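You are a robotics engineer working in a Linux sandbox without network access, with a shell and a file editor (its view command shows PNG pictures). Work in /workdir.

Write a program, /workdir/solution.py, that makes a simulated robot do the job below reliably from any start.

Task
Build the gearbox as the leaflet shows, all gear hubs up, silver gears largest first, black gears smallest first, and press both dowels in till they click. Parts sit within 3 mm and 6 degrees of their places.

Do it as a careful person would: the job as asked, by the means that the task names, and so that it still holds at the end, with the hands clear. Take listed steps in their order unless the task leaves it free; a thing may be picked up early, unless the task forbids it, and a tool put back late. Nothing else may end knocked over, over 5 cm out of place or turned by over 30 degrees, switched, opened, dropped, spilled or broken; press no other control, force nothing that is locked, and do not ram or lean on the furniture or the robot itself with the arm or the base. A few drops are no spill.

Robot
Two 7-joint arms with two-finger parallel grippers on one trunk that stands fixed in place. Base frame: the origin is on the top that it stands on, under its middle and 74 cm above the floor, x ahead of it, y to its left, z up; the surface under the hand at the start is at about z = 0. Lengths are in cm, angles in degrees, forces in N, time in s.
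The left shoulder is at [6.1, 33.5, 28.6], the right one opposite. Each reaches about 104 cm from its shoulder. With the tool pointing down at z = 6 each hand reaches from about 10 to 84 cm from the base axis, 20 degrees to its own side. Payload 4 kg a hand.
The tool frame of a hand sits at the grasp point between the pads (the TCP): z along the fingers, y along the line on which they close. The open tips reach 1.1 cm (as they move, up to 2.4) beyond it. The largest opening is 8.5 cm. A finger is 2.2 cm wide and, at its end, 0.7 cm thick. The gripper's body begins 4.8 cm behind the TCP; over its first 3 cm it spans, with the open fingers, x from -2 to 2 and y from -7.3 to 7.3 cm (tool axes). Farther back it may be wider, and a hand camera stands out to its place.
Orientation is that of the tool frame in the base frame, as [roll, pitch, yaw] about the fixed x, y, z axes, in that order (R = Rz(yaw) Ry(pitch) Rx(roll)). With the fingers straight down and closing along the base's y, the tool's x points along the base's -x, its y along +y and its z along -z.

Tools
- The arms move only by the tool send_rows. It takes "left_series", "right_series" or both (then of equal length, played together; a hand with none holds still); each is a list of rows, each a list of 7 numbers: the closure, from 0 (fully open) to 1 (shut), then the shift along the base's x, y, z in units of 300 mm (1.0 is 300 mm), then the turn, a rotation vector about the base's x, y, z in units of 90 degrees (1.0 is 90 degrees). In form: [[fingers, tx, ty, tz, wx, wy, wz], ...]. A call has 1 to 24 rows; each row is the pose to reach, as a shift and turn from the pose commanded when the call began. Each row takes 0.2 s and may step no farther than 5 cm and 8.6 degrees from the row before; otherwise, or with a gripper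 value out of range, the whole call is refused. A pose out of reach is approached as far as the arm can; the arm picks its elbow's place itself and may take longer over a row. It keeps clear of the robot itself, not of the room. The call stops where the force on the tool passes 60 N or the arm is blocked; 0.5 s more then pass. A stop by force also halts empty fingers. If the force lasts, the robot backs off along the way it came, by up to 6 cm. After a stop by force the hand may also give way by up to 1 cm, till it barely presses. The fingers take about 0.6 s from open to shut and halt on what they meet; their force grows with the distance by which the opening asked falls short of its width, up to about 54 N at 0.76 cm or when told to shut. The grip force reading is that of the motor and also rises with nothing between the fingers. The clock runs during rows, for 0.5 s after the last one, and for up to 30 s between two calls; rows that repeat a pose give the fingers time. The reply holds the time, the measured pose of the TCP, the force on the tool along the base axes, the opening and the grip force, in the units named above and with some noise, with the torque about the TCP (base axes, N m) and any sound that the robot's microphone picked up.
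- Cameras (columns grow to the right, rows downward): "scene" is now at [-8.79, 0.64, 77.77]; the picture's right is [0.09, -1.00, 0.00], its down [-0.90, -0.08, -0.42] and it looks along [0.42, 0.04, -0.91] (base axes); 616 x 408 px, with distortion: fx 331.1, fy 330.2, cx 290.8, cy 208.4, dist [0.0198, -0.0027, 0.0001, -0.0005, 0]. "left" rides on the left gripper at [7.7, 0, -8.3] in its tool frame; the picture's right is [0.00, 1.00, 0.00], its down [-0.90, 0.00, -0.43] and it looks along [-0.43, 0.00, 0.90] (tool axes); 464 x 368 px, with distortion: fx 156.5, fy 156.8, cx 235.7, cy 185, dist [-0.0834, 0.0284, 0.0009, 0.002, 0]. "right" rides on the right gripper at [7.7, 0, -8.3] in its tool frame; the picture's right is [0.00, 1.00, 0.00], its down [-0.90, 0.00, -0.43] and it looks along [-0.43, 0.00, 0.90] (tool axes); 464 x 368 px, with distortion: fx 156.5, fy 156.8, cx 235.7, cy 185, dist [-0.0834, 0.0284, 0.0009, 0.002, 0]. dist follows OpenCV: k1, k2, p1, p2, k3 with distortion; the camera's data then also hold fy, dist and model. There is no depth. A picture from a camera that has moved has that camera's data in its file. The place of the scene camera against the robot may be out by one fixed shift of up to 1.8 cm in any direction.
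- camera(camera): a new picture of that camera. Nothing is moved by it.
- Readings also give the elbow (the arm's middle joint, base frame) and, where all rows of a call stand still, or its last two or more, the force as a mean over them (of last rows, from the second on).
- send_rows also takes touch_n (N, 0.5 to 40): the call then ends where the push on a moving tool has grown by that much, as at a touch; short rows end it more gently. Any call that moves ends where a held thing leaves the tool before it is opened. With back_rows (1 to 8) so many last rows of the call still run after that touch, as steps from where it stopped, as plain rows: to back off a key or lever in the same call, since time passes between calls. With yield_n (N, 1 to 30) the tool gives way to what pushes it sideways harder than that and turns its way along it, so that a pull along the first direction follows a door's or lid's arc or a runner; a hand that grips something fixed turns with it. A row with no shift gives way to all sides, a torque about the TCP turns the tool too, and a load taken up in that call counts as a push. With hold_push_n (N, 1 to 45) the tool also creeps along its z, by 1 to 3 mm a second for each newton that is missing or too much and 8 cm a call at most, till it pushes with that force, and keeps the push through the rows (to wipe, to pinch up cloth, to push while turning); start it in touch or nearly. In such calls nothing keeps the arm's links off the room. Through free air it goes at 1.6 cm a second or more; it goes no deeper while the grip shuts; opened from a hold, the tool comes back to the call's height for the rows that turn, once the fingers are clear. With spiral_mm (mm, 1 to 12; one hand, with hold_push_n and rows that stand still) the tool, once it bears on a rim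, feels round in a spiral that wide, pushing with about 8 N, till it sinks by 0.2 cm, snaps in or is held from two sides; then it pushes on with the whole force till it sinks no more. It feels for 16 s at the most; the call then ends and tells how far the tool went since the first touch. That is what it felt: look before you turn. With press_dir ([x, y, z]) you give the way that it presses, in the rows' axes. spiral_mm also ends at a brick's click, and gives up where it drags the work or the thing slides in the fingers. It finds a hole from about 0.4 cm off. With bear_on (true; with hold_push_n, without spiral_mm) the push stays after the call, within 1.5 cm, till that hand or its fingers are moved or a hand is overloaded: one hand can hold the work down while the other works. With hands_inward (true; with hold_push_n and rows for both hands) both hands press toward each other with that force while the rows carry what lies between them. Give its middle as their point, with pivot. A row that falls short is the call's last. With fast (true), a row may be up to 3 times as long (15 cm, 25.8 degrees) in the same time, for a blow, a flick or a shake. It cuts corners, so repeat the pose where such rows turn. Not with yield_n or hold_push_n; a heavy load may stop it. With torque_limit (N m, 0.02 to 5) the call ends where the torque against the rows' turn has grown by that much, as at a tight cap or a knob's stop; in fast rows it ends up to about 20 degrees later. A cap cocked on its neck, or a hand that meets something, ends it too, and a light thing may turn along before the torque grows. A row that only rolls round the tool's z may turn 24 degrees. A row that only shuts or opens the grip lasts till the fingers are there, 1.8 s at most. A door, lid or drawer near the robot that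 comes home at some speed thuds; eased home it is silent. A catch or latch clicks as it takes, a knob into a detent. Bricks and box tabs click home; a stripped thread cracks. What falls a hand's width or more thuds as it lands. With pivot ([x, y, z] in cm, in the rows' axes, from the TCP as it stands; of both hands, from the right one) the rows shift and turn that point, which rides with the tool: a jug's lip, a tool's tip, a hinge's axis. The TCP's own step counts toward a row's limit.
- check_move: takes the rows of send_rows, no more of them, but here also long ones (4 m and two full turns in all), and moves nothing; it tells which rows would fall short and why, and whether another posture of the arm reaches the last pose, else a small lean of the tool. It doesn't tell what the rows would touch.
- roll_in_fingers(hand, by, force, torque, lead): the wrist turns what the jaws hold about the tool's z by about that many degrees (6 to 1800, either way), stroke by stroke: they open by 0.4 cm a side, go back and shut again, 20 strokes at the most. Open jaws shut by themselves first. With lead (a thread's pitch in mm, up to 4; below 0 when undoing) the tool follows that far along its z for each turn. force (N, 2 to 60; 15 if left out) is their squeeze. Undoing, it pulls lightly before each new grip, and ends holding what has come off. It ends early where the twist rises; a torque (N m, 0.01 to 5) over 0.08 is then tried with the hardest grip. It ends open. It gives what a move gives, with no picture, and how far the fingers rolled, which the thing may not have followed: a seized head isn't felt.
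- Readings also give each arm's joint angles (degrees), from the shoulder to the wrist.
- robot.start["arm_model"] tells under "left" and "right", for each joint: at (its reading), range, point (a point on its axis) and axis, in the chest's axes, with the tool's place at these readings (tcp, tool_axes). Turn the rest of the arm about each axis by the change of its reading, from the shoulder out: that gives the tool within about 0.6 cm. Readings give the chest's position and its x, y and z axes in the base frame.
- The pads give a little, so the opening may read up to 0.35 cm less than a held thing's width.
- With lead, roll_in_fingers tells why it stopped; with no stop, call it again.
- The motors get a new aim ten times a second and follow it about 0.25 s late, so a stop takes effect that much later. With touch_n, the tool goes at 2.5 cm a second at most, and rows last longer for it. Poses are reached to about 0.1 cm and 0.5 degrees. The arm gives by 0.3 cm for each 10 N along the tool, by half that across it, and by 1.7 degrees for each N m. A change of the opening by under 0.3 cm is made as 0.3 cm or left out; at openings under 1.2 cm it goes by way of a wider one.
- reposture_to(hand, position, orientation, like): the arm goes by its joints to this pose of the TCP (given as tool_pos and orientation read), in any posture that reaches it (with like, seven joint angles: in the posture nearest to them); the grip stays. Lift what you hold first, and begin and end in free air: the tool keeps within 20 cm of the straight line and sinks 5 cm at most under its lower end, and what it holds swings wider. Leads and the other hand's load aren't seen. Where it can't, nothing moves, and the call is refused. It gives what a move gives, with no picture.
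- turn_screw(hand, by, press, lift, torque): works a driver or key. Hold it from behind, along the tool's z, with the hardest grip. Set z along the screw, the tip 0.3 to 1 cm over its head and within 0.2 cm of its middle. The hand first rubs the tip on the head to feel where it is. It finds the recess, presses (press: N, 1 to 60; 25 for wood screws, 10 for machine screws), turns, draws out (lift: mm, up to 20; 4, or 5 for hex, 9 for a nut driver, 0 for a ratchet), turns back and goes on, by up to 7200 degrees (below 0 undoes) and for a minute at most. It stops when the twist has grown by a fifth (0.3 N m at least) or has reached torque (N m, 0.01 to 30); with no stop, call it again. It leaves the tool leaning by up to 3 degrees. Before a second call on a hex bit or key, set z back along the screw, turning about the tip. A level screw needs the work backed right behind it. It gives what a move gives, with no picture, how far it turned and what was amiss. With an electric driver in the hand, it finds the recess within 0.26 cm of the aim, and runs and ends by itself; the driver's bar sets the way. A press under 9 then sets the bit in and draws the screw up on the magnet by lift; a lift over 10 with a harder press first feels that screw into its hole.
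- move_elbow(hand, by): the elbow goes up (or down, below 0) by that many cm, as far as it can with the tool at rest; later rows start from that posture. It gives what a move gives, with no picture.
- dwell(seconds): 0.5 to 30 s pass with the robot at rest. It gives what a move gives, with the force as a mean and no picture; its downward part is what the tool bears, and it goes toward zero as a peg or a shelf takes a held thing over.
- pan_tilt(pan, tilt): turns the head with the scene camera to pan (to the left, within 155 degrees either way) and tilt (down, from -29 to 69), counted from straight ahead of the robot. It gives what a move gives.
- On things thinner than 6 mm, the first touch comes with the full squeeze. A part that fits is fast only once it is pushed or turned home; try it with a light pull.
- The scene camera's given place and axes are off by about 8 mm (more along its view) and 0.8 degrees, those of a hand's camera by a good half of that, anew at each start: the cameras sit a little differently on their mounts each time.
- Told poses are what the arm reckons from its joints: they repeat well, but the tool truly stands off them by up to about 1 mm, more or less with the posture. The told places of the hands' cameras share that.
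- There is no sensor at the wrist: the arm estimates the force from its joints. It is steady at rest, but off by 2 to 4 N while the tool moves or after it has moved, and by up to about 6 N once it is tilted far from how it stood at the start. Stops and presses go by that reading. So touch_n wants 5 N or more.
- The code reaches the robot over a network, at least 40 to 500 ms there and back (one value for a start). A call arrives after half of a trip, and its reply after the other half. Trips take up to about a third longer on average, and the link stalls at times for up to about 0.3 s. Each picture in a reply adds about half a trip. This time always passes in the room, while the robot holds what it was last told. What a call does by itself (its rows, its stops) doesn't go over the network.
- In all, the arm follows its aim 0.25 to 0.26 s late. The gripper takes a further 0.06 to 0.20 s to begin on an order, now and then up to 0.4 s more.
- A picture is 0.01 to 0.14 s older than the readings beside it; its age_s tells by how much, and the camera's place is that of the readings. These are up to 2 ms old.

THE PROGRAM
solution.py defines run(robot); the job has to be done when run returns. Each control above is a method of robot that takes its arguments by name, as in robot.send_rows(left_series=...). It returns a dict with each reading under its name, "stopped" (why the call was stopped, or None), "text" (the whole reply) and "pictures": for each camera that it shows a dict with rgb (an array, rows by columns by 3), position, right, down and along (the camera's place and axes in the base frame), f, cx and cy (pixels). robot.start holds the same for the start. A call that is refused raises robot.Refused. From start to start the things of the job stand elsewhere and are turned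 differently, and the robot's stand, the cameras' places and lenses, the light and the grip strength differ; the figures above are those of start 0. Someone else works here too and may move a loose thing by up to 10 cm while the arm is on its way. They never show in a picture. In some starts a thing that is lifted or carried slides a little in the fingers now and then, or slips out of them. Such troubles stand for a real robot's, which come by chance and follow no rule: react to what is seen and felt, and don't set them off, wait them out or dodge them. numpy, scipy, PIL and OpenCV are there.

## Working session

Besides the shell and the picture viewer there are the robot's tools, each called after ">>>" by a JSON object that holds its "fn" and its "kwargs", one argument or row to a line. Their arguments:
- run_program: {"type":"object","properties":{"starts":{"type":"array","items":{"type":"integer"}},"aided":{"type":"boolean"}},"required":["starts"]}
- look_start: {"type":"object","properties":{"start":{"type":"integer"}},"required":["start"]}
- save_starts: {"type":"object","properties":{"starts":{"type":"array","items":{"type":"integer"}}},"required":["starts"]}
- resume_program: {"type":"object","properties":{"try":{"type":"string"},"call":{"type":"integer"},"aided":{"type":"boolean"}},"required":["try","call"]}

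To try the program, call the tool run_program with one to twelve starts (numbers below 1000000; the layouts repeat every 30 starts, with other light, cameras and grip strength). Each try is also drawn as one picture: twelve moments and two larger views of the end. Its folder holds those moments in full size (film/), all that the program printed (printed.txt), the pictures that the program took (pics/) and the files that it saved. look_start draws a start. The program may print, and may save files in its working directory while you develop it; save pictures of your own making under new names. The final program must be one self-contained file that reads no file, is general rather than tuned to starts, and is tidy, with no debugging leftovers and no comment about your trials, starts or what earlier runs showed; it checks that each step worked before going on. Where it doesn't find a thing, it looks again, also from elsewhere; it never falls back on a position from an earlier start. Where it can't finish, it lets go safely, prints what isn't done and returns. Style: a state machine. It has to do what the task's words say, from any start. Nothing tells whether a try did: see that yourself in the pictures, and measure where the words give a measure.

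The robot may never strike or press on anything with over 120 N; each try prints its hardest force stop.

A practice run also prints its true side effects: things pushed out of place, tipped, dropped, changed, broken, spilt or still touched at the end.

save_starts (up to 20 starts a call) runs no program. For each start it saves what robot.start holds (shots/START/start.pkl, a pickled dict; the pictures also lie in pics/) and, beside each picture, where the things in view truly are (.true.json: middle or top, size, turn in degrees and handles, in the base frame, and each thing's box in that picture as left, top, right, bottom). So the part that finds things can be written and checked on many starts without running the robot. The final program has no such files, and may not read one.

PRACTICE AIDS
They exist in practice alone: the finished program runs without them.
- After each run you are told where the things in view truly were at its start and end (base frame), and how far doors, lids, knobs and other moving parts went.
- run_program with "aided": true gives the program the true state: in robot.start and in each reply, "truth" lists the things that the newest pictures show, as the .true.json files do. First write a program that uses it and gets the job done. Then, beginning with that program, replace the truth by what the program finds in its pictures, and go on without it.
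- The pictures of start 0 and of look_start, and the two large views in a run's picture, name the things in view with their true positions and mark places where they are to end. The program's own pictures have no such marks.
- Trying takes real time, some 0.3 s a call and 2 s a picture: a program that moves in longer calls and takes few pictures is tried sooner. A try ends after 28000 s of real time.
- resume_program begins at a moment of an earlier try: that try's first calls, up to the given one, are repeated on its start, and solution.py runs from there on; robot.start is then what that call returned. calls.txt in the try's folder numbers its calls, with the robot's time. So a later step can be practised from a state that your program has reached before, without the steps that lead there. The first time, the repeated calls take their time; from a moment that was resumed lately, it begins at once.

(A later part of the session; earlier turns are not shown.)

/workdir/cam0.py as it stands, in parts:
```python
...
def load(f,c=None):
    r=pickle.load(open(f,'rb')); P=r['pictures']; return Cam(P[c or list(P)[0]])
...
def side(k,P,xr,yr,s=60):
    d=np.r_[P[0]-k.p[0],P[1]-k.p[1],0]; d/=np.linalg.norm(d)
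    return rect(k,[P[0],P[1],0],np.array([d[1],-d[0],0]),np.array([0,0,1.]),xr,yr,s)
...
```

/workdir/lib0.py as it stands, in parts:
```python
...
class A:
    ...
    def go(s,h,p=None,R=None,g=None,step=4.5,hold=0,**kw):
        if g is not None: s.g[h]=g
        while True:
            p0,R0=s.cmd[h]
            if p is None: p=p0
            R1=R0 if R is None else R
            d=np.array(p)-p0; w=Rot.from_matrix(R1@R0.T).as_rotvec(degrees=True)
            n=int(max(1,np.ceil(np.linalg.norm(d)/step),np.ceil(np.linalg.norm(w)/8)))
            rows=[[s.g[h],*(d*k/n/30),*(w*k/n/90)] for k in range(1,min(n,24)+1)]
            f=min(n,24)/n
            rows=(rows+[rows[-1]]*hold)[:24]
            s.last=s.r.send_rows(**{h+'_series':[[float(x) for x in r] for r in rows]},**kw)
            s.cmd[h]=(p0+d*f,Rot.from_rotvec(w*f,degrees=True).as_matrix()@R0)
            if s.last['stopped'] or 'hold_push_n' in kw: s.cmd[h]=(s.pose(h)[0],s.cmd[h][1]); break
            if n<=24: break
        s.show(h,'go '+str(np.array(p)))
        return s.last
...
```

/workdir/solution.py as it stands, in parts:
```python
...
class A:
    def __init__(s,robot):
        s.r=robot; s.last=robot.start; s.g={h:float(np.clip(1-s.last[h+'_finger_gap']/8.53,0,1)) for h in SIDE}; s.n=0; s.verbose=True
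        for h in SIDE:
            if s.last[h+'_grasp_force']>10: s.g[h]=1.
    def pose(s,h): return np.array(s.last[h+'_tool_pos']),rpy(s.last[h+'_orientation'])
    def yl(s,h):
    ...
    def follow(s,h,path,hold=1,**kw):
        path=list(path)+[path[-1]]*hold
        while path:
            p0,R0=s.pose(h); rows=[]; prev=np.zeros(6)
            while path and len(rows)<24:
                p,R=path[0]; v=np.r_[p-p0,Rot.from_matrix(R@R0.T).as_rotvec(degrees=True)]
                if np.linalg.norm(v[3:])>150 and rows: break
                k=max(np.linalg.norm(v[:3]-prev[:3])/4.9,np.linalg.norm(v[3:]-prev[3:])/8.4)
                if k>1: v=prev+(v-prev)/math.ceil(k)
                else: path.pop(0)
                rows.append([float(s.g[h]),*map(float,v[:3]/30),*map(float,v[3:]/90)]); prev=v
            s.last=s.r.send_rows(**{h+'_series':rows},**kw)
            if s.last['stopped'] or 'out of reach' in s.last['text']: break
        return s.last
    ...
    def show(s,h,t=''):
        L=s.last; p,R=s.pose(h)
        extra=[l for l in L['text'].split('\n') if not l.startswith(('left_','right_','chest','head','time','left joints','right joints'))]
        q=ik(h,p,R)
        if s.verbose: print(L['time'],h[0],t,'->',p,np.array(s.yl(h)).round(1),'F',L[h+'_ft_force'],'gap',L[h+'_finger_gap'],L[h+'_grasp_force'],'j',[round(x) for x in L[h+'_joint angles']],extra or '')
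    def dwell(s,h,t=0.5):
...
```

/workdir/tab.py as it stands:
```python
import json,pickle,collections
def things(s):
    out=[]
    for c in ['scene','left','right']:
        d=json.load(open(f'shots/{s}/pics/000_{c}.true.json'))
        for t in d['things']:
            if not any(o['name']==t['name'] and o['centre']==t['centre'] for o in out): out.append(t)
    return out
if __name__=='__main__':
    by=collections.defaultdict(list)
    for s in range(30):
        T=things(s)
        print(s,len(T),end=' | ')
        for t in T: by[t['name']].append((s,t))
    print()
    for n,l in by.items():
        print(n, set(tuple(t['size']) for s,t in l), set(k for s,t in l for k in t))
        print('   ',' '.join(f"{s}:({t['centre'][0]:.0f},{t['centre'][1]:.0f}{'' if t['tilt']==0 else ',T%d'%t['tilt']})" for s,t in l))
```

View /workdir/v/a.png

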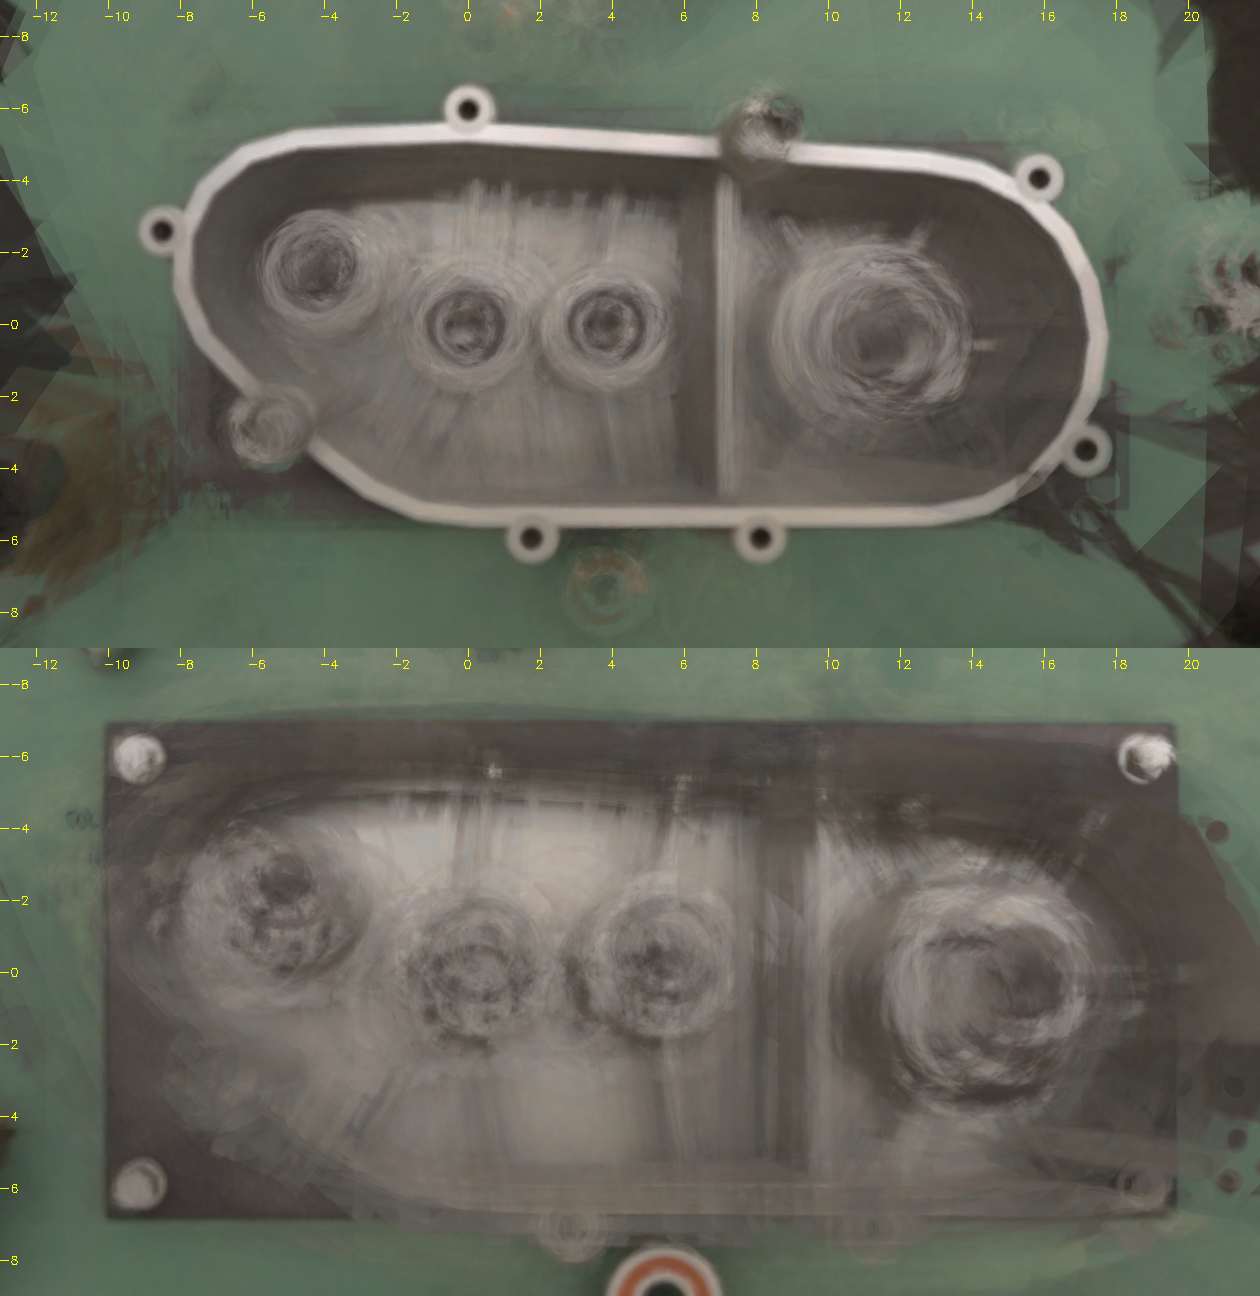

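```bash
mkdir -p /workdir/src; cd /workdir/src; cat > a_geo.py <<'E'
"""Builds the gearbox: shafts, gears, ratchet and bearings in the leaflet's order, then the two dowels.

Lengths are in cm, angles in degrees and forces in N; places are in the robot's base frame.
"""
import math
from dataclasses import dataclass, replace

import cv2
import numpy as np
from scipy.optimize import least_squares, linear_sum_assignment
from scipy.spatial.transform import Rotation

UP = np.array([0.0, 0.0, 1.0])


# ---------------------------------------------------------------- geometry

def rot_z(angle):
    c, s = math.cos(math.radians(angle)), math.sin(math.radians(angle))
    return np.array([[c, -s, 0], [s, c, 0], [0, 0, 1.0]])


def rot_y(angle):
    c, s = math.cos(math.radians(angle)), math.sin(math.radians(angle))
    return np.array([[c, 0, s], [0, 1.0, 0], [-s, 0, c]])


def turn(vector):
    return Rotation.from_rotvec(vector, degrees=True).as_matrix()


def wrap(angle):
    return (angle + 180) % 360 - 180


def unit(vector):
    return vector / np.maximum(np.linalg.norm(vector, axis=-1, keepdims=True), 1e-9)


def heading(vector):
    return math.degrees(math.atan2(vector[1], vector[0]))


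def at_height(point, z):
    return np.array([point[0], point[1], z], float)


def apart(a, b):
    """Distance between two points as seen from above."""
    return math.hypot(a[0] - b[0], a[1] - b[1])


def facing(yaw, lean=0.0):
    """Tool axes with the fingers down; a positive lean lowers the camera's side."""
    return rot_z(yaw) @ rot_y(180 - lean)


def circle(radius, z=0.0, count=24):
    a = np.linspace(0, 2 * np.pi, count, endpoint=False)
    return np.stack([radius * np.cos(a), radius * np.sin(a), np.full(count, z)], -1)


def lattice(*axes):
    """All combinations of the values on the axes, one to a row."""
    return np.stack(np.meshgrid(*axes, indexing="ij"), -1).reshape(-1, len(axes)).astype(float)


@dataclass
class Frame:
    """A place on the table and a turn about the vertical."""
    origin: np.ndarray
    yaw: float

    def to_base(self, points):
        return self.origin + np.asarray(points, float) @ rot_z(self.yaw).T

    def to_local(self, points):
        return (np.asarray(points, float) - self.origin) @ rot_z(self.yaw)


E
cat > b_model.py <<'E'
# ---------------------------------------------------------------- the gearbox

# The case's frame has its origin under the layshaft's seat and its y toward the crank.
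SEAT_Z, RIM_Z, BOSS_Z, PLATE_Z = 4.2, 5.2, 6.2, 0.85
PLACES = {"kick": (-1.632, -4.46), "lay": (0.0, 0.0), "main": (0.0, 4.2),
          "near boss": (-5.083, 7.943), "far boss": (2.751, -5.288)}
CRANK = (0.402, 12.591)
LUGS = [(-5.931, 0.006), (-2.581, -8.491), (5.956, 1.769), (5.953, 8.123), (3.484, 17.16), (-4.046, 15.849)]
RIM = [(-5.3, 0), (-5.2, -4.5), (-4.7, -6.1), (-3.5, -7.4), (-1.1, -7.95), (0.5, -7.2), (4.7, -2.8), (5.3, -1.3),
       (5.35, 13), (4.9, 14.8), (3.4, 16.6), (0.3, 17.5), (-2.6, 16.4), (-4.1, 14.3), (-4.55, 12.5)]
PLATE = [(-6.95, -10.05), (6.85, -10.05), (6.85, 19.7), (-6.95, 19.7)]
BOLTS = [(x, y) for x in (-5.95, 5.95) for y in (-9.1, 18.8)]
# Round marks on the case: the middle, a radius where it gets darker outward and one where it gets brighter.
MARKS = ([((*PLACES[name], SEAT_Z), 0.877, 1.244) for name in ("kick", "lay", "main")]
         + [((*CRANK, 3.8), 1.64, 2.224)]
         + [((*PLACES[name], BOSS_Z), 1.04, 0.668) for name in ("near boss", "far boss")]
         + [((*lug, RIM_Z), 0.683, 0.301) for lug in LUGS])
RACK_SIZE = (21.0, 5.2, 2.6)


E
cat > c_view.py <<'E'
# ---------------------------------------------------------------- pictures

class View:
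    """A hand camera's picture, with what is needed to look up points of the room in it."""

    def __init__(self, picture, gap, correction=np.zeros(6)):
        left, _, right = np.linalg.svd(np.array([picture["right"], picture["down"], picture["along"]], float).T)
        self.told = np.array(picture["position"], float), left @ right
        self.focal = np.array([picture["f"], picture["fy"]], float)
        self.middle = np.array([picture["cx"], picture["cy"]], float)
        self.dist = picture["dist"]
        self.gap = gap
        self.rgb = cv2.GaussianBlur(np.asarray(picture["rgb"], np.float32) / 255, (0, 0), 0.6)
        self.grey = self.rgb.mean(2)
        self.correct(correction)

    def correct(self, correction):
        """Moves the camera on its mount by a shift and a turn in its own axes."""
        position, axes = self.told
        self.position, self.axes = position + axes @ correction[:3], axes @ turn(correction[3:])

    def project(self, points):
        local = (np.asarray(points, float) - self.position) @ self.axes
        depth = np.maximum(local[..., 2], 1e-3)
        x, y = np.clip(local[..., 0] / depth, -3, 3), np.clip(local[..., 1] / depth, -3, 3)
        k1, k2, p1, p2, k3 = self.dist
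        r2 = x * x + y * y
        radial = 1 + r2 * (k1 + r2 * (k2 + r2 * k3))
        bent = np.stack([x * radial + 2 * p1 * x * y + p2 * (r2 + 2 * x * x),
                         y * radial + 2 * p2 * x * y + p1 * (r2 + 2 * y * y)], -1)
        return bent * self.focal + self.middle

    def sample(self, image, pixels):
        flat = np.asarray(pixels, np.float32).reshape(-1, 2)
        padded = np.resize(flat, (-(-len(flat) // 256), 256, 2))
        values = cv2.remap(image, padded, None, cv2.INTER_LINEAR, borderMode=cv2.BORDER_REPLICATE)
        return values.reshape(-1, *image.shape[2:])[:len(flat)].reshape(pixels.shape[:-1] + image.shape[2:])

    def in_picture(self, pixels):
        rows, columns = self.grey.shape
        return ((pixels > 3) & (pixels < (columns - 4, rows - 4))).all(-1)

    def beside_hand(self, points):
        """Which points show in the part of the picture that the gripper never covers."""
        pixels = self.project(points)
        x, y = np.moveaxis((pixels - self.middle) / self.focal, -1, 0)
        return self.in_picture(pixels) & (y < 0.1 + 0.45 * np.maximum(np.abs(x) - 0.45 - self.gap / 25, 0))

    def cm_per_pixel(self, point):
        return float((point - self.position) @ self.axes[:, 2]) / self.focal[0]


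def find_case(view):
    """The case's frame, from the bright rim and the dark rings of its seats, and how well they match."""
    scale, reach = 4, 22
    ground = lattice(np.arange(-5, 75, 1 / scale), np.arange(-50, 50, 1 / scale), [RIM_Z]).reshape(80 * scale, -1, 3)
    image = np.log(view.sample(view.grey, view.project(ground)) + 0.05)
    ridges = np.clip(image - cv2.GaussianBlur(image, (0, 0), 2.5), -0.25, 0.25) * view.beside_hand(ground)
    best = (-1.0, None)
    for yaw in np.arange(-60, 60, 1.5):
        def cell(points):
            return np.round(((np.array(points) @ rot_z(yaw)[:2, :2].T)[..., ::-1] + reach) * scale * 16).astype(np.int32)
        drawing = np.zeros((2 * reach * scale,) * 2, np.uint8)
        cv2.polylines(drawing, [cell(RIM)], True, 255, 1, cv2.LINE_AA, 4)
        for middle, darker, brighter in MARKS:
            radius = brighter + 0.3 if brighter > darker else (brighter + darker) / 2
            cv2.circle(drawing, cell(middle[:2]).tolist(), round(radius * scale * 16), 255, 1, cv2.LINE_AA, 4)
        drawing = cv2.GaussianBlur(drawing.astype(np.float32), (0, 0), 0.8)
        drawing -= cv2.GaussianBlur(drawing, (0, 0), 2.5)
        match = cv2.matchTemplate(ridges.astype(np.float32), drawing / drawing.clip(0).sum(), cv2.TM_CCORR)
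        _, score, _, (column, row) = cv2.minMaxLoc(match)
        if score > best[0]:
            best = score, Frame(at_height(ground[row, column] + reach, 0), yaw)
    return best


def mark_contrast(view, mark, middles):
    """How clearly the picture shows this mark of the case at each of the middles."""
    _, darker, brighter = mark
    step = 0.8 * view.cm_per_pixel(middles[0])
    rings = np.stack([circle(r) for r in (darker - step, darker + step, brighter + step, max(brighter - step, 0))])
    grey = view.sample(view.grey, view.project(middles[:, None, None] + rings))
    rise = np.concatenate([grey[:, 0] - grey[:, 1], grey[:, 2] - grey[:, 3]], 1)
    return (rise / np.sqrt(np.abs(rise) + 0.02)).mean(1)


def sight_marks(view, case, reach=1.2):
    """Pairs of a mark's place on the case and its pixel, for the marks that the picture shows clearly."""
    marks = [mark for mark in MARKS if view.beside_hand(case.to_base(mark[0] + circle(mark[1]))).all()]
    shifts = lattice(*[np.arange(-reach, reach + 0.01, 0.1)] * 2, [0])
    total = sum(mark_contrast(view, mark, case.to_base(mark[0]) + shifts) for mark in marks)
    sights = []
    for mark in marks:
        middle = case.to_base(mark[0]) + shifts[np.argmax(total)]
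        for step in (0.06, 0.012):
            middles = middle + lattice(*[np.arange(-6, 7) * step] * 2, [0])
            contrast = mark_contrast(view, mark, middles)
            middle = middles[np.argmax(contrast)]
        if contrast.max() > 0.1:
            sights.append((mark[0], view.project(middle)))
    return sights


def calibrate(views, case, correction):
    """Fits the case's frame and the camera's true seat on its mount; also gives the typical miss in pixels."""
    sights = [(view, *map(np.array, zip(*found))) for view in views if len(found := sight_marks(view, case)) > 3]
    if len(sights) < 3:
        return case, correction, math.inf

    def misses(x):
        for view in views:
            view.correct(x[3:])
        frame = Frame(at_height(x, 0), x[2])
        return np.concatenate([(view.project(frame.to_base(places)) - pixels).ravel() for view, places, pixels in sights])

    x = least_squares(lambda x: np.r_[misses(x) / 0.4, x[3:] / 0.5], np.r_[case.origin[:2], case.yaw, correction],
                      loss="soft_l1").x
    return Frame(at_height(x, 0), x[2]), x[3:], float(np.median(np.abs(misses(x))))


E
cd ..; cat > t.py <<'E'
import glob,pickle,time
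exec(''.join(open(f).read() for f in sorted(glob.glob('src/[abc]_*.py'))))
np.set_printoptions(precision=2,suppress=True,linewidth=200)
from tab import things
for s in range(30):
    st=pickle.load(open(f'shots/{s}/start.pkl','rb')); o=f'{s} '
    for h in ('left','right'):
        v=View(st['pictures'][h],8.5); sc,fr=find_case(v); o+=f'{sc:.3f} {fr.origin[:2]} {fr.yaw} | '
        if sc>.05:
            m=[t for t in things(s) if 'mainshaft' in t['name']]
            if m: o+=str(fr.to_local(m[0]['centre'])[:2])
    print(o)
vs=[View(list(pickle.load(open(f'runs/006_start0/cl{n}.pkl','rb'))['pictures'].values())[0],8.5) for n in range(15)]
t=time.time(); print(calibrate(vs,Frame(np.array([33.2,-2.5,0]),1.),np.zeros(6)),time.time()-t)
E
python3 t.py
```

```text
0 0.056 [44.5 10. ] 9.0 | [ -9.52 -28.16]0.254 [33.25 -2.5 ] 0.0 | [  6.25 -16.8 ]
1 0.215 [32.75 -7.5 ] 0.0 | [ 14.75 -20.3 ]0.244 [33.5 -7.5] 0.0 | [ 14.  -20.3]
2 0.249 [ 32.5  -12.75] -1.5 | [  1.37 -17.92]0.195 [ 32.5 -12.5] 0.0 | [  0.9 -18.2]
3 0.199 [27.75 -8.25] 0.0 | [  9.25 -18.15]0.115 [29.25 -8.25] 0.0 | [  7.75 -18.15]
4 0.215 [ 33.25 -12.75] 0.0 | [  7.95 -20.25]0.263 [ 33.  -13.5] 1.5 | [  7.69 -19.71]
5 0.221 [34.25 -2.5 ] 0.0 | [ 11.35 -14.2 ]0.236 [33.5 -3. ] 0.0 | [ 12.1 -13.7]
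6 0.188 [33.5  -1.75] 0.0 | [ 10.6  -22.25]0.250 [33.25 -3.25] 0.0 | [ 10.85 -20.75]
7 0.215 [ 33.  -12.5] 0.0 | [  5.3 -17.6]0.224 [ 33. -13.] 1.5 | [  4.85 -17.23]
8 0.215 [28.75 -7.  ] 0.0 | [ 10.55 -20.1 ]0.233 [29.   -7.75] 1.5 | [  9.79 -19.61]
9 0.275 [33. -3.] 0.0 | [  5.7 -17. ]0.185 [34.25 -3.  ] 0.0 | [  4.45 -17.  ]
10 0.113 [28.25 -2.  ] -1.5 | [15.42 -6.3 ]0.145 [28.5 -3.5] 0.0 | [15.  -5.2]
11 0.194 [33.75  2.5 ] 0.0 | [  9.05 -19.9 ]0.249 [33.75  2.  ] 0.0 | [  9.05 -19.4 ]
12 0.174 [28.   2.5] 1.5 | [ 11.61 -19.01]0.212 [28.75  2.  ] 1.5 | [ 10.87 -18.49]
13 0.137 [29.75 -7.  ] 0.0 | [  8.75 -18.  ]0.111 [29.5  -8.75] 0.0 | [  9.   -16.25]
14 0.204 [29.   -7.25] 0.0 | [  9.5  -17.75]0.173 [28.   -8.25] 1.5 | [ 10.06 -17.02]
15 0.261 [33.  -7.5] 0.0 | [ 15.1 -19.7]0.187 [32.75 -8.  ] 0.0 | [ 15.35 -19.2 ]
16 0.222 [33.5  -2.75] 0.0 | [ 10.5  -17.15]0.200 [33.5  -3.75] 0.0 | [ 10.5  -16.15]
17 0.239 [32.75 -2.  ] 0.0 | [ 10.75 -20.2 ]0.256 [33.25 -3.  ] 0.0 | [ 10.25 -19.2 ]
18 0.068 [52.    0.75] -1.5 | [-10.91 -11.04]0.245 [28.25 -2.75] 0.0 | [12.55 -7.25]
19 0.257 [33.75 -2.75] 0.0 | [  8.25 -18.35]0.232 [33.   -3.25] 0.0 | [  9.   -17.85]
20 0.236 [33.5  -3.25] 0.0 | [ 11.3  -20.45]0.154 [32.75 -3.  ] 0.0 | [ 12.05 -20.7 ]
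21 0.221 [ 32.75 -12.  ] 0.0 | [ 12.15 -21.  ]0.202 [ 34.   -13.25] 0.0 | [ 10.9  -19.75]
22 0.244 [34. -3.] 0.0 | [  6.8 -16.2]0.226 [33.75 -2.75] 0.0 | [  7.05 -16.45]
23 0.218 [28.75  2.75] 0.0 | [  2.25 -16.85]0.197 [28.75  1.75] 0.0 | [  2.25 -15.85]
24 0.222 [33.5 -2.5] 0.0 | [ 11.5 -12.7]0.222 [34.  -2.5] 0.0 | [ 11.  -12.7]
25 0.204 [33.5  -2.25] 0.0 | [  9.9  -22.75]0.259 [33.75 -2.75] 0.0 | [  9.65 -22.25]
26 0.234 [33.5 -2.5] 0.0 | [  9.4 -18.5]0.096 [34. -3.] 0.0 | [  8.9 -18. ]
27 0.250 [33.25 -2.25] 0.0 | [  8.55 -20.35]0.229 [33.5 -3. ] 0.0 | [  8.3 -19.6]
28 0.240 [ 33.5  -13.25] 0.0 | [ 10.9  -19.05]0.232 [ 34.   -13.75] 1.5 | [  9.91 -18.82]
29 0.222 [33.5  -2.25] 0.0 | [  6.3  -16.65]0.226 [33.5 -3. ] 0.0 | [  6.3 -15.9]
(Frame(origin=array([33.51, -2.73,  0.  ]), yaw=np.float64(-0.05286617846083537)), array([ 0.11,  0.09, -0.13, -0.03,  0.15,  0.61]), 0.16930926412351255) 0.7693157196044922
```

```bash
cd /workdir/src; cat > d_arm.py <<'E'
# ---------------------------------------------------------------- arms

WIDEST = 8.53


class Mishap(Exception):
    """A step did not go as planned."""


class Dropped(Mishap):
    """The part has left the fingers."""


def tip_reach(gap):
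    """How far the fingertips stand beyond the grasp point."""
    return float(np.interp(gap, [0, 1.25, 2.93, 4.24, 5.52, 6.85, WIDEST], [2.45, 2.47, 2.40, 2.26, 2.03, 1.73, 1.12]))


class Arm:
    """One arm with its gripper and camera. A pose is a pair of the grasp point and the tool's axes."""

    def __init__(self, robot, side):
        self.robot, self.side = robot, side
        self.sign = 1 if side == "left" else -1
        self.shoulder = np.array([6.1, 33.4 * self.sign, 28.6])
        self.correction = np.zeros(6)
        self.closure = 0.0
        self.read(robot.start)
        self.aim = self.pose

    def read(self, reply):
        def value(name):
            return reply[f"{self.side}_{name}"]
        self.position = np.array(value("tool_pos"), float)
        self.axes = Rotation.from_euler("xyz", value("orientation"), degrees=True).as_matrix()
        self.pose = self.position, self.axes
        self.force = np.array(value("ft_force"), float)
        self.gap = value("finger_gap")
        self.angles = value("joint angles")
        self.text = reply.get("text") or ""

    def look(self):
        return View(self.robot.camera(camera=self.side)["pictures"][self.side], self.gap, self.correction)

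    def joints(self, pose):
        """The joint angles for a pose with the elbow on top, or None where it is out of reach."""
        upper, fore = 42.1, 31.4
        wrist = pose[0] - 30.95 * pose[1][:, 2] - self.shoulder
        bend = (wrist @ wrist - upper ** 2 - fore ** 2) / (2 * upper * fore)
        if abs(bend) > 1:
            return None
        elbow = math.acos(bend)
        lift = (math.atan2(math.hypot(wrist[0], wrist[1]), wrist[2])
                - math.atan2(fore * math.sin(elbow), upper + fore * bend))
        hand = (rot_z(heading(wrist)) @ rot_y(math.degrees(lift + elbow))).T @ pose[1] @ rot_z(180)
        return np.array([-self.sign * heading(wrist), math.degrees(lift), 0, math.degrees(elbow),
                         self.sign * heading(hand[:, 2]), math.degrees(math.acos(np.clip(hand[2, 2], -1, 1))),
                         self.sign * heading((-hand[2, 0], hand[2, 1]))])

    def strain(self, pose):
        """How near a pose is to the joints' ends: 0 at ease, 1 or more out of bounds."""
        angles = self.joints(pose)
        if angles is None:
            return math.inf
        return max(abs(angles[0]) / 150, abs(angles[3] - 84) / 57, abs(angles[4]) / 100, abs(angles[5] - 64) / 46,
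                   abs(angles[6]) / 145)

    def follow(self, path, hold=1, **options):
        """Goes through the poses; True where a touch, a push or a search ended the move."""
        path = list(path) + [path[-1]] * hold
        while path:
            (position, axes), rows, last = self.aim, [], np.zeros(6)
            while path and len(rows) < 24 and np.linalg.norm(last[3:]) < 150:
                row = np.r_[path[0][0] - position, Rotation.from_matrix(path[0][1] @ axes.T).as_rotvec(degrees=True)]
                steps = math.ceil(max(np.linalg.norm(row[:3] - last[:3]) / 4.5, np.linalg.norm(row[3:] - last[3:]) / 8.4))
                if steps > 1:
                    row = last + (row - last) / steps
                else:
                    path.pop(0)
                rows.append([self.closure, *map(float, row[:3] / 30), *map(float, row[3:] / 90)])
                last = row
            reply = self.robot.send_rows(**{f"{self.side}_series": rows}, **options)
            self.read(reply)
            self.aim = position + last[:3], turn(last[3:]) @ axes
            stopped, short = reply["stopped"], "out of reach" in self.text
            if stopped or short or "hold_push_n" in options:
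                self.aim = self.position - 0.03 * self.force[2] * UP * bool(options), self.axes
                if stopped and "left the tool" in stopped:
                    raise Dropped("it slipped out of the fingers")
                if short or not options:
                    raise Mishap(f"the {self.side} arm stopped short: {stopped or 'out of reach'}")
                return True
        return False

    def go(self, pose, hold=1, **options):
        return self.follow([pose], hold, **options)

    def shift(self, by, hold=1, **options):
        return self.go((self.aim[0] + by, self.aim[1]), hold, **options)

    def settle(self, pose):
        """Goes to a pose in free air and takes out what the readings still differ by."""
        self.go(pose, hold=3)
        self.aim = self.pose
        if np.linalg.norm(self.position - pose[0]) > 0.04:
            self.go(pose, hold=2)
        self.aim = pose

    def grip(self, gap):
        """Sets the opening; 0 is the hardest grip."""
        self.closure = float(np.clip(1 - gap / WIDEST, 0, 1))
        self.go(self.aim, hold=2)

    def polar(self, pose):
        """A pose as its bearing and distance from the shoulder, its height, the hand's turn on that bearing and its lean."""
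        position, axes = pose
        bearing, yaw = heading(position - self.shoulder), heading((axes[1, 1], -axes[0, 1]))
        along = rot_z(-yaw) @ axes[:, 2]
        return np.array([bearing, apart(position, self.shoulder), position[2], wrap(yaw - bearing + 180),
                         heading((-along[2], along[0]))])

    def arc(self, start, end):
        """Poses from one to another that swing round the shoulder, so that the wrist never winds up."""
        a, b = self.polar(start), self.polar(end)
        d = b - a
        count = math.ceil(max(1, np.linalg.norm([math.radians(d[0]) * max(a[1], b[1]), d[1], d[2]]) / 3.5,
                              math.hypot(d[0] + d[3], d[4]) / 7.5))
        return [(at_height(self.shoulder + rot_z(bearing)[:, 0] * distance, z), facing(twist + bearing - 180, lean))
                for bearing, distance, z, twist, lean in np.linspace(a, b, count + 1)[1:]]

    def reposture(self, pose):
        """Goes to a pose by the joints and puts the elbow on top."""
        orientation = Rotation.from_matrix(pose[1]).as_euler("xyz", degrees=True)
        self.read(self.robot.reposture_to(hand=self.side, position=pose[0].tolist(), orientation=orientation.tolist(),
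                                          like=self.joints(pose).tolist()))
        self.aim = self.pose

    def station(self, x, y, z, yaw, lean=0):
        """A pose given for the left arm, mirrored for the right one."""
        return np.array([x, y * self.sign, z], float), facing(yaw * self.sign, lean)


E
cd ..; cat > rec.py <<'E'


# ---- development recorder
import pickle as _pk, time as _time
np.set_printoptions(precision=2,suppress=True,linewidth=200)
class _Rec:
    def __init__(s,r): s.r=r; s.start=r.start; s.Refused=r.Refused; s.n=0; s.calls=0; s.last=r.start; s.truth=[]; s.tag=''
    def __getattr__(s,name):
        f=getattr(s.r,name)
        def call(**kw):
            r=f(**kw); s.calls+=1
            if name=='camera':
                s.n+=1; T=r.get('truth'); s.truth=(T['things'] if isinstance(T,dict) else T) or []
                _pk.dump(dict(pictures=r['pictures'],truth=s.truth,tag=s.tag,state={k:v for k,v in s.last.items() if k not in('pictures','truth')}),open('p%03d.pkl'%s.n,'wb'))
            elif name!='check_move':
                s.last=r
                h=kw.get('hand') or ('left' if 'left_series' in kw else 'right')
                ex=[l[:150] for l in r['text'].split('\n') if not l.startswith(('left_','right_','chest','head','time','left joints','right joints'))]
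                with open('moves.txt','a') as o: print(s.calls,r['time'],s.tag,h[0],name[:4],{k:v for k,v in kw.items() if k in('touch_n','hold_push_n','spiral_mm')} or '',r[h+'_tool_pos'],[round(x) for x in r[h+'_orientation']],'F',r[h+'_ft_force'],'gap',r[h+'_finger_gap'],'j',[round(x) for x in r[h+'_joint angles']],ex or '',file=o)
            return r
        return call
_run=run
def run(robot): _run(_Rec(robot))
E
cat > survey_t.py <<'E'
def run(robot):
    arms=[Arm(robot,s) for s in ('left','right')]
    for a in arms:
        a.go((at_height(a.position,36),a.axes)); a.reposture(a.station(30,58,32,215))
    for a in arms:
        a.grip(0)
        robot.tag='find'; a.follow(a.arc(a.aim,a.station(24,2,30,180)),hold=2); sc,case=find_case(a.look()); print(sc,case)
        vs=[]; robot.tag='cal'
        for x,y,z,yaw in ((0,3,22,90),(0,3,12,90),(0,3,13,20),(0,3,13,195)):
            R=facing(yaw*a.sign); p=case.to_base((x,y,z))-R[:,0]*4
            a.follow(a.arc(a.aim,(p,R)),hold=3); vs.append(a.look())
        a.shift(UP*9)
        c2,a.correction,e=calibrate(vs,case,a.correction); print(c2,a.correction,e)
        _pk.dump((c2.origin,c2.yaw,a.correction),open(a.side+'.cal','wb'))
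        robot.tag='survey'
        for st in ((11,8,22,100),(26,2,22,180),(44,12,22,180),(46,42,22,180),(22,33,22,180,25),(30,52,22,215),(10,58,22,260,10)):
            a.follow(a.arc(a.aim,a.station(*st)),hold=2); a.look()
        a.follow(a.arc(a.aim,a.station(30,58,32,215)))
E
cat src/[abcd]_*.py survey_t.py rec.py > solution.py; python3 -c "
import pickle,numpy as np
P=np.array([[*(s:=pickle.load(open(f'shots/{i}/start.pkl','rb')))['left_tool_pos'],*s['right_tool_pos']] for i in range(30)]); print(P.min(0),P.max(0))"
```

```text
[ 35.61   4.29  27.19  35.93 -42.01  26.29] [51.63 48.26 37.1  51.   -2.83 36.95]
```

>>> {"fn": "run_program", "kwargs": {
  "starts": [36,37,38,48,52,40],
  "aided": true
}}

```text
start 36: the program ran to its end; ended at 112 s after 60 calls; force stops 0; side effects: none; picture: runs/020_start36/film.png
truly, at the start (base frame, cm): black mainshaft middle [44.1, -24.0, 6.7], turned -85.0 degrees; silver layshaft middle [44.5, -29.0, 6.0], turned -85.0 degrees; short kick spindle middle [18.8, -0.1, 3.8], turned 77.0 degrees; largest silver gear middle [34.4, 34.9, 0.8], turned 116.0 degrees; large silver gear middle [45.7, 9.4, 0.8], turned -21.0 degrees; medium silver gear middle [29.2, 26.7, 0.8], turned 96.0 degrees; small silver gear middle [43.9, 32.7, 0.8], turned 127.0 degrees; small black gear middle [19.8, 14.8, 0.8], turned -45.0 degrees; medium black gear middle [17.6, 27.3, 0.8], turned 128.0 degrees; large black gear middle [15.3, 39.0, 0.8], turned 21.0 degrees; kick pinion middle [18.6, 7.5, 0.8], turned 56.0 degrees; kick ratchet middle [24.7, 5.4, 0.5], turned -79.0 degrees; sealed bearing middle [44.8, -14.3, 0.5], turned -164.0 degrees; sealed bearing middle [53.4, -22.6, 0.5], turned -140.0 degrees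; hollow dowel middle [28.9, -11.9, 1.7], turned 0.0 degrees; hollow dowel middle [33.2, -38.9, 0.6], turned -6.0 degrees
truly, at the end (base frame, cm): black mainshaft middle [44.1, -24.0, 6.7], turned -85.0 degrees; silver layshaft middle [44.5, -29.0, 6.0], turned -85.0 degrees; short kick spindle middle [18.8, -0.1, 3.8], turned 77.0 degrees; largest silver gear middle [34.4, 34.9, 0.8], turned 116.0 degrees; large silver gear middle [45.7, 9.4, 0.8], turned -21.0 degrees; medium silver gear middle [29.2, 26.7, 0.8], turned 96.0 degrees; small silver gear middle [43.9, 32.7, 0.8], turned 127.0 degrees; small black gear middle [19.8, 14.8, 0.8], turned -45.0 degrees; medium black gear middle [17.6, 27.3, 0.8], turned 128.0 degrees; large black gear middle [15.3, 39.0, 0.8], turned 21.0 degrees; kick pinion middle [18.6, 7.5, 0.8], turned 56.0 degrees; kick ratchet middle [24.7, 5.4, 0.5], turned -79.0 degrees; sealed bearing middle [44.8, -14.3, 0.5], turned -164.0 degrees; sealed bearing middle [53.4, -22.6, 0.5], turned -140.0 degrees; hollow dowel middle [28.9, -11.9, 1.7], turned 0.0 degrees; hollow dowel middle [33.2, -38.9, 0.6], turned -6.0 degrees
0.29705411195755005 Frame(origin=array([33.5 , -2.75,  0.  ]), yaw=np.float64(0.0))
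Frame(origin=array([33.47, -2.87,  0.  ]), yaw=np.float64(-0.19179764834243218)) [-0.11  0.04 -0.22 -0.35  0.36  0.19] 0.08392510412060972
0.2725265622138977 Frame(origin=array([33. , -2.5,  0. ]), yaw=np.float64(0.0))
Frame(origin=array([33.47, -2.88,  0.  ]), yaw=np.float64(0.28820867077110607)) [-0.08 -0.32 -0.01  0.15  0.6   0.17] 0.1011355003384864

start 37: the program ran to its end; ended at 110 s after 60 calls; force stops 0; side effects: none; picture: runs/020_start37/film.png
truly, at the start (base frame, cm): black mainshaft middle [38.3, -30.1, 6.7], turned -86.0 degrees; silver layshaft middle [38.6, -35.1, 6.0], turned -86.0 degrees; short kick spindle middle [28.5, -21.0, 4.6], turned 17.0 degrees; largest silver gear middle [18.1, 31.5, 0.8], turned 135.0 degrees; large silver gear middle [28.3, 13.3, 0.8], turned 21.0 degrees; medium silver gear middle [15.3, -6.3, 0.8], turned 175.0 degrees; small silver gear middle [44.6, 4.6, 0.8], turned -174.0 degrees; small black gear middle [41.9, 11.4, 0.8], turned 107.0 degrees; medium black gear middle [51.8, 14.2, 0.8], turned -9.0 degrees; large black gear middle [43.0, 27.9, 0.8], turned 171.0 degrees; kick pinion middle [44.5, -7.9, 0.8], turned 43.0 degrees; kick ratchet middle [26.2, -28.2, 0.5], turned -61.0 degrees; sealed bearing middle [18.5, -15.4, 0.5], turned -116.0 degrees; sealed bearing middle [31.1, -55.7, 0.5], turned 113.0 degrees; hollow dowel middle [42.0, -11.2, 0.6], turned 155.0 degrees; hollow dowel middle [51.0, -36.6, 0.6], turned -90.0 degrees
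truly, at the end (base frame, cm): black mainshaft middle [38.3, -30.1, 6.7], turned -86.0 degrees; silver layshaft middle [38.6, -35.1, 6.0], turned -86.0 degrees; short kick spindle middle [28.5, -21.0, 4.6], turned 17.0 degrees; largest silver gear middle [18.1, 31.5, 0.8], turned 135.0 degrees; large silver gear middle [28.3, 13.3, 0.8], turned 21.0 degrees; medium silver gear middle [15.3, -6.3, 0.8], turned 175.0 degrees; small silver gear middle [44.6, 4.6, 0.8], turned -174.0 degrees; small black gear middle [41.9, 11.4, 0.8], turned 107.0 degrees; medium black gear middle [51.8, 14.2, 0.8], turned -9.0 degrees; large black gear middle [43.0, 27.9, 0.8], turned 171.0 degrees; kick pinion middle [44.5, -7.9, 0.8], turned 43.0 degrees; kick ratchet middle [26.2, -28.2, 0.5], turned -61.0 degrees; sealed bearing middle [18.5, -15.4, 0.5], turned -116.0 degrees; sealed bearing middle [31.1, -55.7, 0.5], turned 113.0 degrees; hollow dowel middle [42.0, -11.2, 0.6], turned 155.0 degrees; hollow dowel middle [51.0, -36.6, 0.6], turned -90.0 degrees
0.26280105113983154 Frame(origin=array([ 33.5, -12.5,   0. ]), yaw=np.float64(0.0))
Frame(origin=array([ 33.62, -12.82,   0.  ]), yaw=np.float64(0.3274716423413821)) [-0.25 -0.28  0.08 -0.18  0.73  0.22] 0.1155037788534301
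0.17703846096992493 Frame(origin=array([ 33.  , -12.25,   0.  ]), yaw=np.float64(0.0))
Frame(origin=array([ 33.71, -13.19,   0.  ]), yaw=np.float64(1.5150449556544379)) [-0.45  0.3  -0.65 -0.02  1.41  0.29] 0.5939564777619211

start 38: the program ran to its end; ended at 117 s after 60 calls; force stops 0; side effects: none; picture: runs/020_start38/film.png
truly, at the start (base frame, cm): black mainshaft middle [39.3, -27.1, 6.7], turned -93.0 degrees; silver layshaft middle [39.0, -32.1, 6.0], turned -93.0 degrees; short kick spindle middle [44.5, -6.9, 0.9], turned -160.0 degrees; largest silver gear middle [24.0, 37.6, 0.8], turned 84.0 degrees; large silver gear middle [7.9, 14.0, 0.8], turned -50.0 degrees; medium silver gear middle [46.7, 42.4, 0.8], turned -9.0 degrees; small silver gear middle [17.0, 13.1, 0.8], turned -105.0 degrees; small black gear middle [26.8, 15.8, 0.8], turned 168.0 degrees; medium black gear middle [41.1, 15.4, 0.8], turned -163.0 degrees; large black gear middle [42.1, 2.8, 0.8], turned 1.0 degrees; kick pinion middle [14.7, -12.5, 0.8], turned 21.0 degrees; kick ratchet middle [25.8, -26.2, 0.5], turned 27.0 degrees; sealed bearing middle [13.0, -0.6, 0.5], turned -69.0 degrees; sealed bearing middle [40.2, -10.8, 0.5], turned 143.0 degrees; hollow dowel middle [48.9, -40.6, 0.6], turned -62.0 degrees; hollow dowel middle [45.4, -33.9, 0.6], turned 137.0 degrees
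truly, at the end (base frame, cm): black mainshaft middle [39.3, -27.1, 6.7], turned -93.0 degrees; silver layshaft middle [39.0, -32.1, 6.0], turned -93.0 degrees; short kick spindle middle [44.5, -6.9, 0.9], turned -160.0 degrees; largest silver gear middle [24.0, 37.6, 0.8], turned 84.0 degrees; large silver gear middle [7.9, 14.0, 0.8], turned -50.0 degrees; medium silver gear middle [46.7, 42.4, 0.8], turned -9.0 degrees; small silver gear middle [17.0, 13.1, 0.8], turned -105.0 degrees; small black gear middle [26.8, 15.8, 0.8], turned 168.0 degrees; medium black gear middle [41.1, 15.4, 0.8], turned -163.0 degrees; large black gear middle [42.1, 2.8, 0.8], turned 1.0 degrees; kick pinion middle [14.7, -12.5, 0.8], turned 21.0 degrees; kick ratchet middle [25.8, -26.2, 0.5], turned 27.0 degrees; sealed bearing middle [13.0, -0.6, 0.5], turned -69.0 degrees; sealed bearing middle [40.2, -10.8, 0.5], turned 143.0 degrees; hollow dowel middle [48.9, -40.6, 0.6], turned -62.0 degrees; hollow dowel middle [45.4, -33.9, 0.6], turned 137.0 degrees
0.26381951570510864 Frame(origin=array([28.25, -7.5 ,  0.  ]), yaw=np.float64(0.0))
Frame(origin=array([28.48, -7.75,  0.  ]), yaw=np.float64(-0.049437906190080504)) [ 0.11 -0.09  0.44  0.63  0.17  0.09] 0.1128655522260118
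0.27780526876449585 Frame(origin=array([28.5 , -7.75,  0.  ]), yaw=np.float64(0.0))
Frame(origin=array([28.39, -7.75,  0.  ]), yaw=np.float64(-0.5903003120819611)) [-0.22 -0.18 -0.34 -0.65  0.25  0.14] 0.12331943740572626

start 48: the program ran to its end; ended at 137 s after 60 calls; force stops 0; side effects: none; picture: runs/020_start48/film.png
truly, at the start (base frame, cm): black mainshaft middle [40.8, -10.0, 6.7], turned -89.0 degrees; silver layshaft middle [40.8, -15.0, 6.0], turned -89.0 degrees; short kick spindle middle [16.7, -3.0, 0.9], turned 86.0 degrees; largest silver gear middle [32.0, 23.3, 0.8], turned 117.0 degrees; large silver gear middle [45.2, 43.1, 0.8], turned -178.0 degrees; medium silver gear middle [41.8, 12.2, 0.8], turned 0.0 degrees; small silver gear middle [18.2, 22.0, 0.8], turned -61.0 degrees; small black gear middle [18.4, 30.4, 0.8], turned 60.0 degrees; medium black gear middle [35.3, 44.6, 0.8], turned -66.0 degrees; large black gear middle [44.0, 30.6, 0.8], turned -7.0 degrees; kick pinion middle [19.6, -26.9, 0.8], turned 66.0 degrees; kick ratchet middle [16.0, 1.7, 0.5], turned 83.0 degrees; sealed bearing middle [16.4, 14.5, 0.5], turned 93.0 degrees; sealed bearing middle [38.9, -49.3, 0.5], turned -143.0 degrees; hollow dowel middle [13.6, -13.8, 0.6], turned 145.0 degrees; hollow dowel middle [49.8, -25.2, 0.6], turned -98.0 degrees
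truly, at the end (base frame, cm): black mainshaft middle [40.8, -10.0, 6.7], turned -89.0 degrees; silver layshaft middle [40.8, -15.0, 6.0], turned -89.0 degrees; short kick spindle middle [16.7, -3.0, 0.9], turned 86.0 degrees; largest silver gear middle [32.0, 23.3, 0.8], turned 117.0 degrees; large silver gear middle [45.2, 43.1, 0.8], turned -178.0 degrees; medium silver gear middle [41.8, 12.2, 0.8], turned 0.0 degrees; small silver gear middle [18.2, 22.0, 0.8], turned -61.0 degrees; small black gear middle [18.4, 30.4, 0.8], turned 60.0 degrees; medium black gear middle [35.3, 44.6, 0.8], turned -66.0 degrees; large black gear middle [44.0, 30.6, 0.8], turned -7.0 degrees; kick pinion middle [19.6, -26.9, 0.8], turned 66.0 degrees; kick ratchet middle [16.0, 1.7, 0.5], turned 83.0 degrees; sealed bearing middle [16.4, 14.5, 0.5], turned 93.0 degrees; sealed bearing middle [38.9, -49.3, 0.5], turned -143.0 degrees; hollow dowel middle [13.6, -13.8, 0.6], turned 145.0 degrees; hollow dowel middle [49.8, -25.2, 0.6], turned -98.0 degrees
0.22346341609954834 Frame(origin=array([28.  , -2.25,  0.  ]), yaw=np.float64(0.0))
Frame(origin=array([28.49, -2.88,  0.  ]), yaw=np.float64(0.12268771789677999)) [ 0.56 -0.1  -1.02 -0.03  0.18  0.05] 0.136986094398047
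0.2662608325481415 Frame(origin=array([28.75, -2.5 ,  0.  ]), yaw=np.float64(0.0))
Frame(origin=array([28.52, -2.86,  0.  ]), yaw=np.float64(-0.11678464745044244)) [ 0.24 -0.1   0.37 -0.39 -0.   -0.04] 0.11176113088782813

start 52: the program ran to its end; ended at 115 s after 60 calls; force stops 0; side effects: none; picture: runs/020_start52/film.png
truly, at the start (base frame, cm): black mainshaft middle [40.8, -19.2, 6.7], turned -93.0 degrees; silver layshaft middle [40.5, -24.2, 6.0], turned -93.0 degrees; short kick spindle middle [33.4, -25.4, 3.8], turned 154.0 degrees; largest silver gear middle [28.7, 30.7, 0.8], turned 14.0 degrees; large silver gear middle [33.9, 22.7, 0.8], turned 106.0 degrees; medium silver gear middle [17.5, 35.5, 0.8], turned 169.0 degrees; small silver gear middle [40.5, 43.7, 0.8], turned 83.0 degrees; small black gear middle [44.5, -6.9, 0.8], turned 68.0 degrees; medium black gear middle [45.4, 17.8, 0.8], turned -52.0 degrees; large black gear middle [41.8, 29.8, 0.8], turned -73.0 degrees; kick pinion middle [45.5, 4.7, 0.8], turned 63.0 degrees; kick ratchet middle [22.9, -29.7, 0.5], turned 134.0 degrees; sealed bearing middle [51.9, -41.2, 0.5], turned -160.0 degrees; sealed bearing middle [40.3, -46.8, 0.5], turned 105.0 degrees; hollow dowel middle [47.6, -1.4, 0.6], turned 126.0 degrees; hollow dowel middle [51.7, -13.2, 0.6], turned 80.0 degrees
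truly, at the end (base frame, cm): black mainshaft middle [40.8, -19.2, 6.7], turned -93.0 degrees; silver layshaft middle [40.5, -24.2, 6.0], turned -93.0 degrees; short kick spindle middle [33.4, -25.4, 3.8], turned 154.0 degrees; largest silver gear middle [28.7, 30.7, 0.8], turned 14.0 degrees; large silver gear middle [33.9, 22.7, 0.8], turned 106.0 degrees; medium silver gear middle [17.5, 35.5, 0.8], turned 169.0 degrees; small silver gear middle [40.5, 43.7, 0.8], turned 83.0 degrees; small black gear middle [44.5, -6.9, 0.8], turned 68.0 degrees; medium black gear middle [45.4, 17.8, 0.8], turned -52.0 degrees; large black gear middle [41.8, 29.8, 0.8], turned -73.0 degrees; kick pinion middle [45.5, 4.7, 0.8], turned 63.0 degrees; kick ratchet middle [22.9, -29.7, 0.5], turned 134.0 degrees; sealed bearing middle [51.9, -41.2, 0.5], turned -160.0 degrees; sealed bearing middle [40.3, -46.8, 0.5], turned 105.0 degrees; hollow dowel middle [47.6, -1.4, 0.6], turned 126.0 degrees; hollow dowel middle [51.7, -13.2, 0.6], turned 80.0 degrees
0.22869914770126343 Frame(origin=array([33.25, -2.75,  0.  ]), yaw=np.float64(0.0))
Frame(origin=array([33.41, -2.82,  0.  ]), yaw=np.float64(-0.07456031834881627)) [-0.    0.17 -1.   -0.07 -0.07 -0.04] 0.19104249259039818
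0.22471563518047333 Frame(origin=array([33.75, -2.75,  0.  ]), yaw=np.float64(0.0))
Frame(origin=array([33.53, -2.86,  0.  ]), yaw=np.float64(-0.08106728158002881)) [0.01 0.03 0.88 0.13 0.19 0.05] 0.24271367116858755

start 40: the program ran to its end; ended at 135 s after 60 calls; force stops 0; side effects: none; picture: runs/020_start40/film.png
truly, at the start (base frame, cm): black mainshaft middle [43.5, -8.7, 6.7], turned -94.0 degrees; silver layshaft middle [43.2, -13.7, 6.0], turned -94.0 degrees; short kick spindle middle [28.5, -23.8, 3.8], turned -103.0 degrees; largest silver gear middle [14.1, 7.1, 0.8], turned -103.0 degrees; large silver gear middle [51.7, 31.3, 0.8], turned -125.0 degrees; medium silver gear middle [13.4, 21.6, 0.8], turned 89.0 degrees; small silver gear middle [42.6, 12.1, 0.8], turned 89.0 degrees; small black gear middle [14.5, -9.5, 0.8], turned 169.0 degrees; medium black gear middle [37.0, 27.5, 0.8], turned 175.0 degrees; large black gear middle [35.4, 38.9, 0.8], turned 75.0 degrees; kick pinion middle [47.3, -34.8, 0.8], turned 106.0 degrees; kick ratchet middle [1.1, -25.6, 0.5], turned -25.0 degrees; sealed bearing middle [42.6, 6.3, 0.5], turned -8.0 degrees; sealed bearing middle [13.3, -24.7, 0.5], turned 102.0 degrees; hollow dowel middle [31.1, -37.6, 0.6], turned -125.0 degrees; hollow dowel middle [42.2, -4.9, 0.6], turned -59.0 degrees
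truly, at the end (base frame, cm): black mainshaft middle [43.5, -8.7, 6.7], turned -94.0 degrees; silver layshaft middle [43.2, -13.7, 6.0], turned -94.0 degrees; short kick spindle middle [28.5, -23.8, 3.8], turned -103.0 degrees; largest silver gear middle [14.1, 7.1, 0.8], turned -103.0 degrees; large silver gear middle [51.7, 31.3, 0.8], turned -125.0 degrees; medium silver gear middle [13.4, 21.6, 0.8], turned 89.0 degrees; small silver gear middle [42.6, 12.1, 0.8], turned 89.0 degrees; small black gear middle [14.5, -9.5, 0.8], turned 169.0 degrees; medium black gear middle [37.0, 27.5, 0.8], turned 175.0 degrees; large black gear middle [35.4, 38.9, 0.8], turned 75.0 degrees; kick pinion middle [47.3, -34.8, 0.8], turned 106.0 degrees; kick ratchet middle [1.1, -25.6, 0.5], turned -25.0 degrees; sealed bearing middle [42.6, 6.3, 0.5], turned -8.0 degrees; sealed bearing middle [13.3, -24.7, 0.5], turned 102.0 degrees; hollow dowel middle [31.1, -37.6, 0.6], turned -125.0 degrees; hollow dowel middle [42.2, -4.9, 0.6], turned -59.0 degrees
0.220910906791687 Frame(origin=array([28.75, -2.5 ,  0.  ]), yaw=np.float64(0.0))
Frame(origin=array([28.59, -2.6 ,  0.  ]), yaw=np.float64(-0.008167252307244657)) [-0.23  0.47 -0.71 -0.09  0.36  0.17] 0.20388913600486802
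0.24383984506130219 Frame(origin=array([28.5 , -3.25,  0.  ]), yaw=np.float64(0.0))
Frame(origin=array([28.53, -2.72,  0.  ]), yaw=np.float64(-0.02022528752427113)) [-0.21  0.05 -0.54 -0.15 -0.3  -0.12] 0.11223496670717026
```

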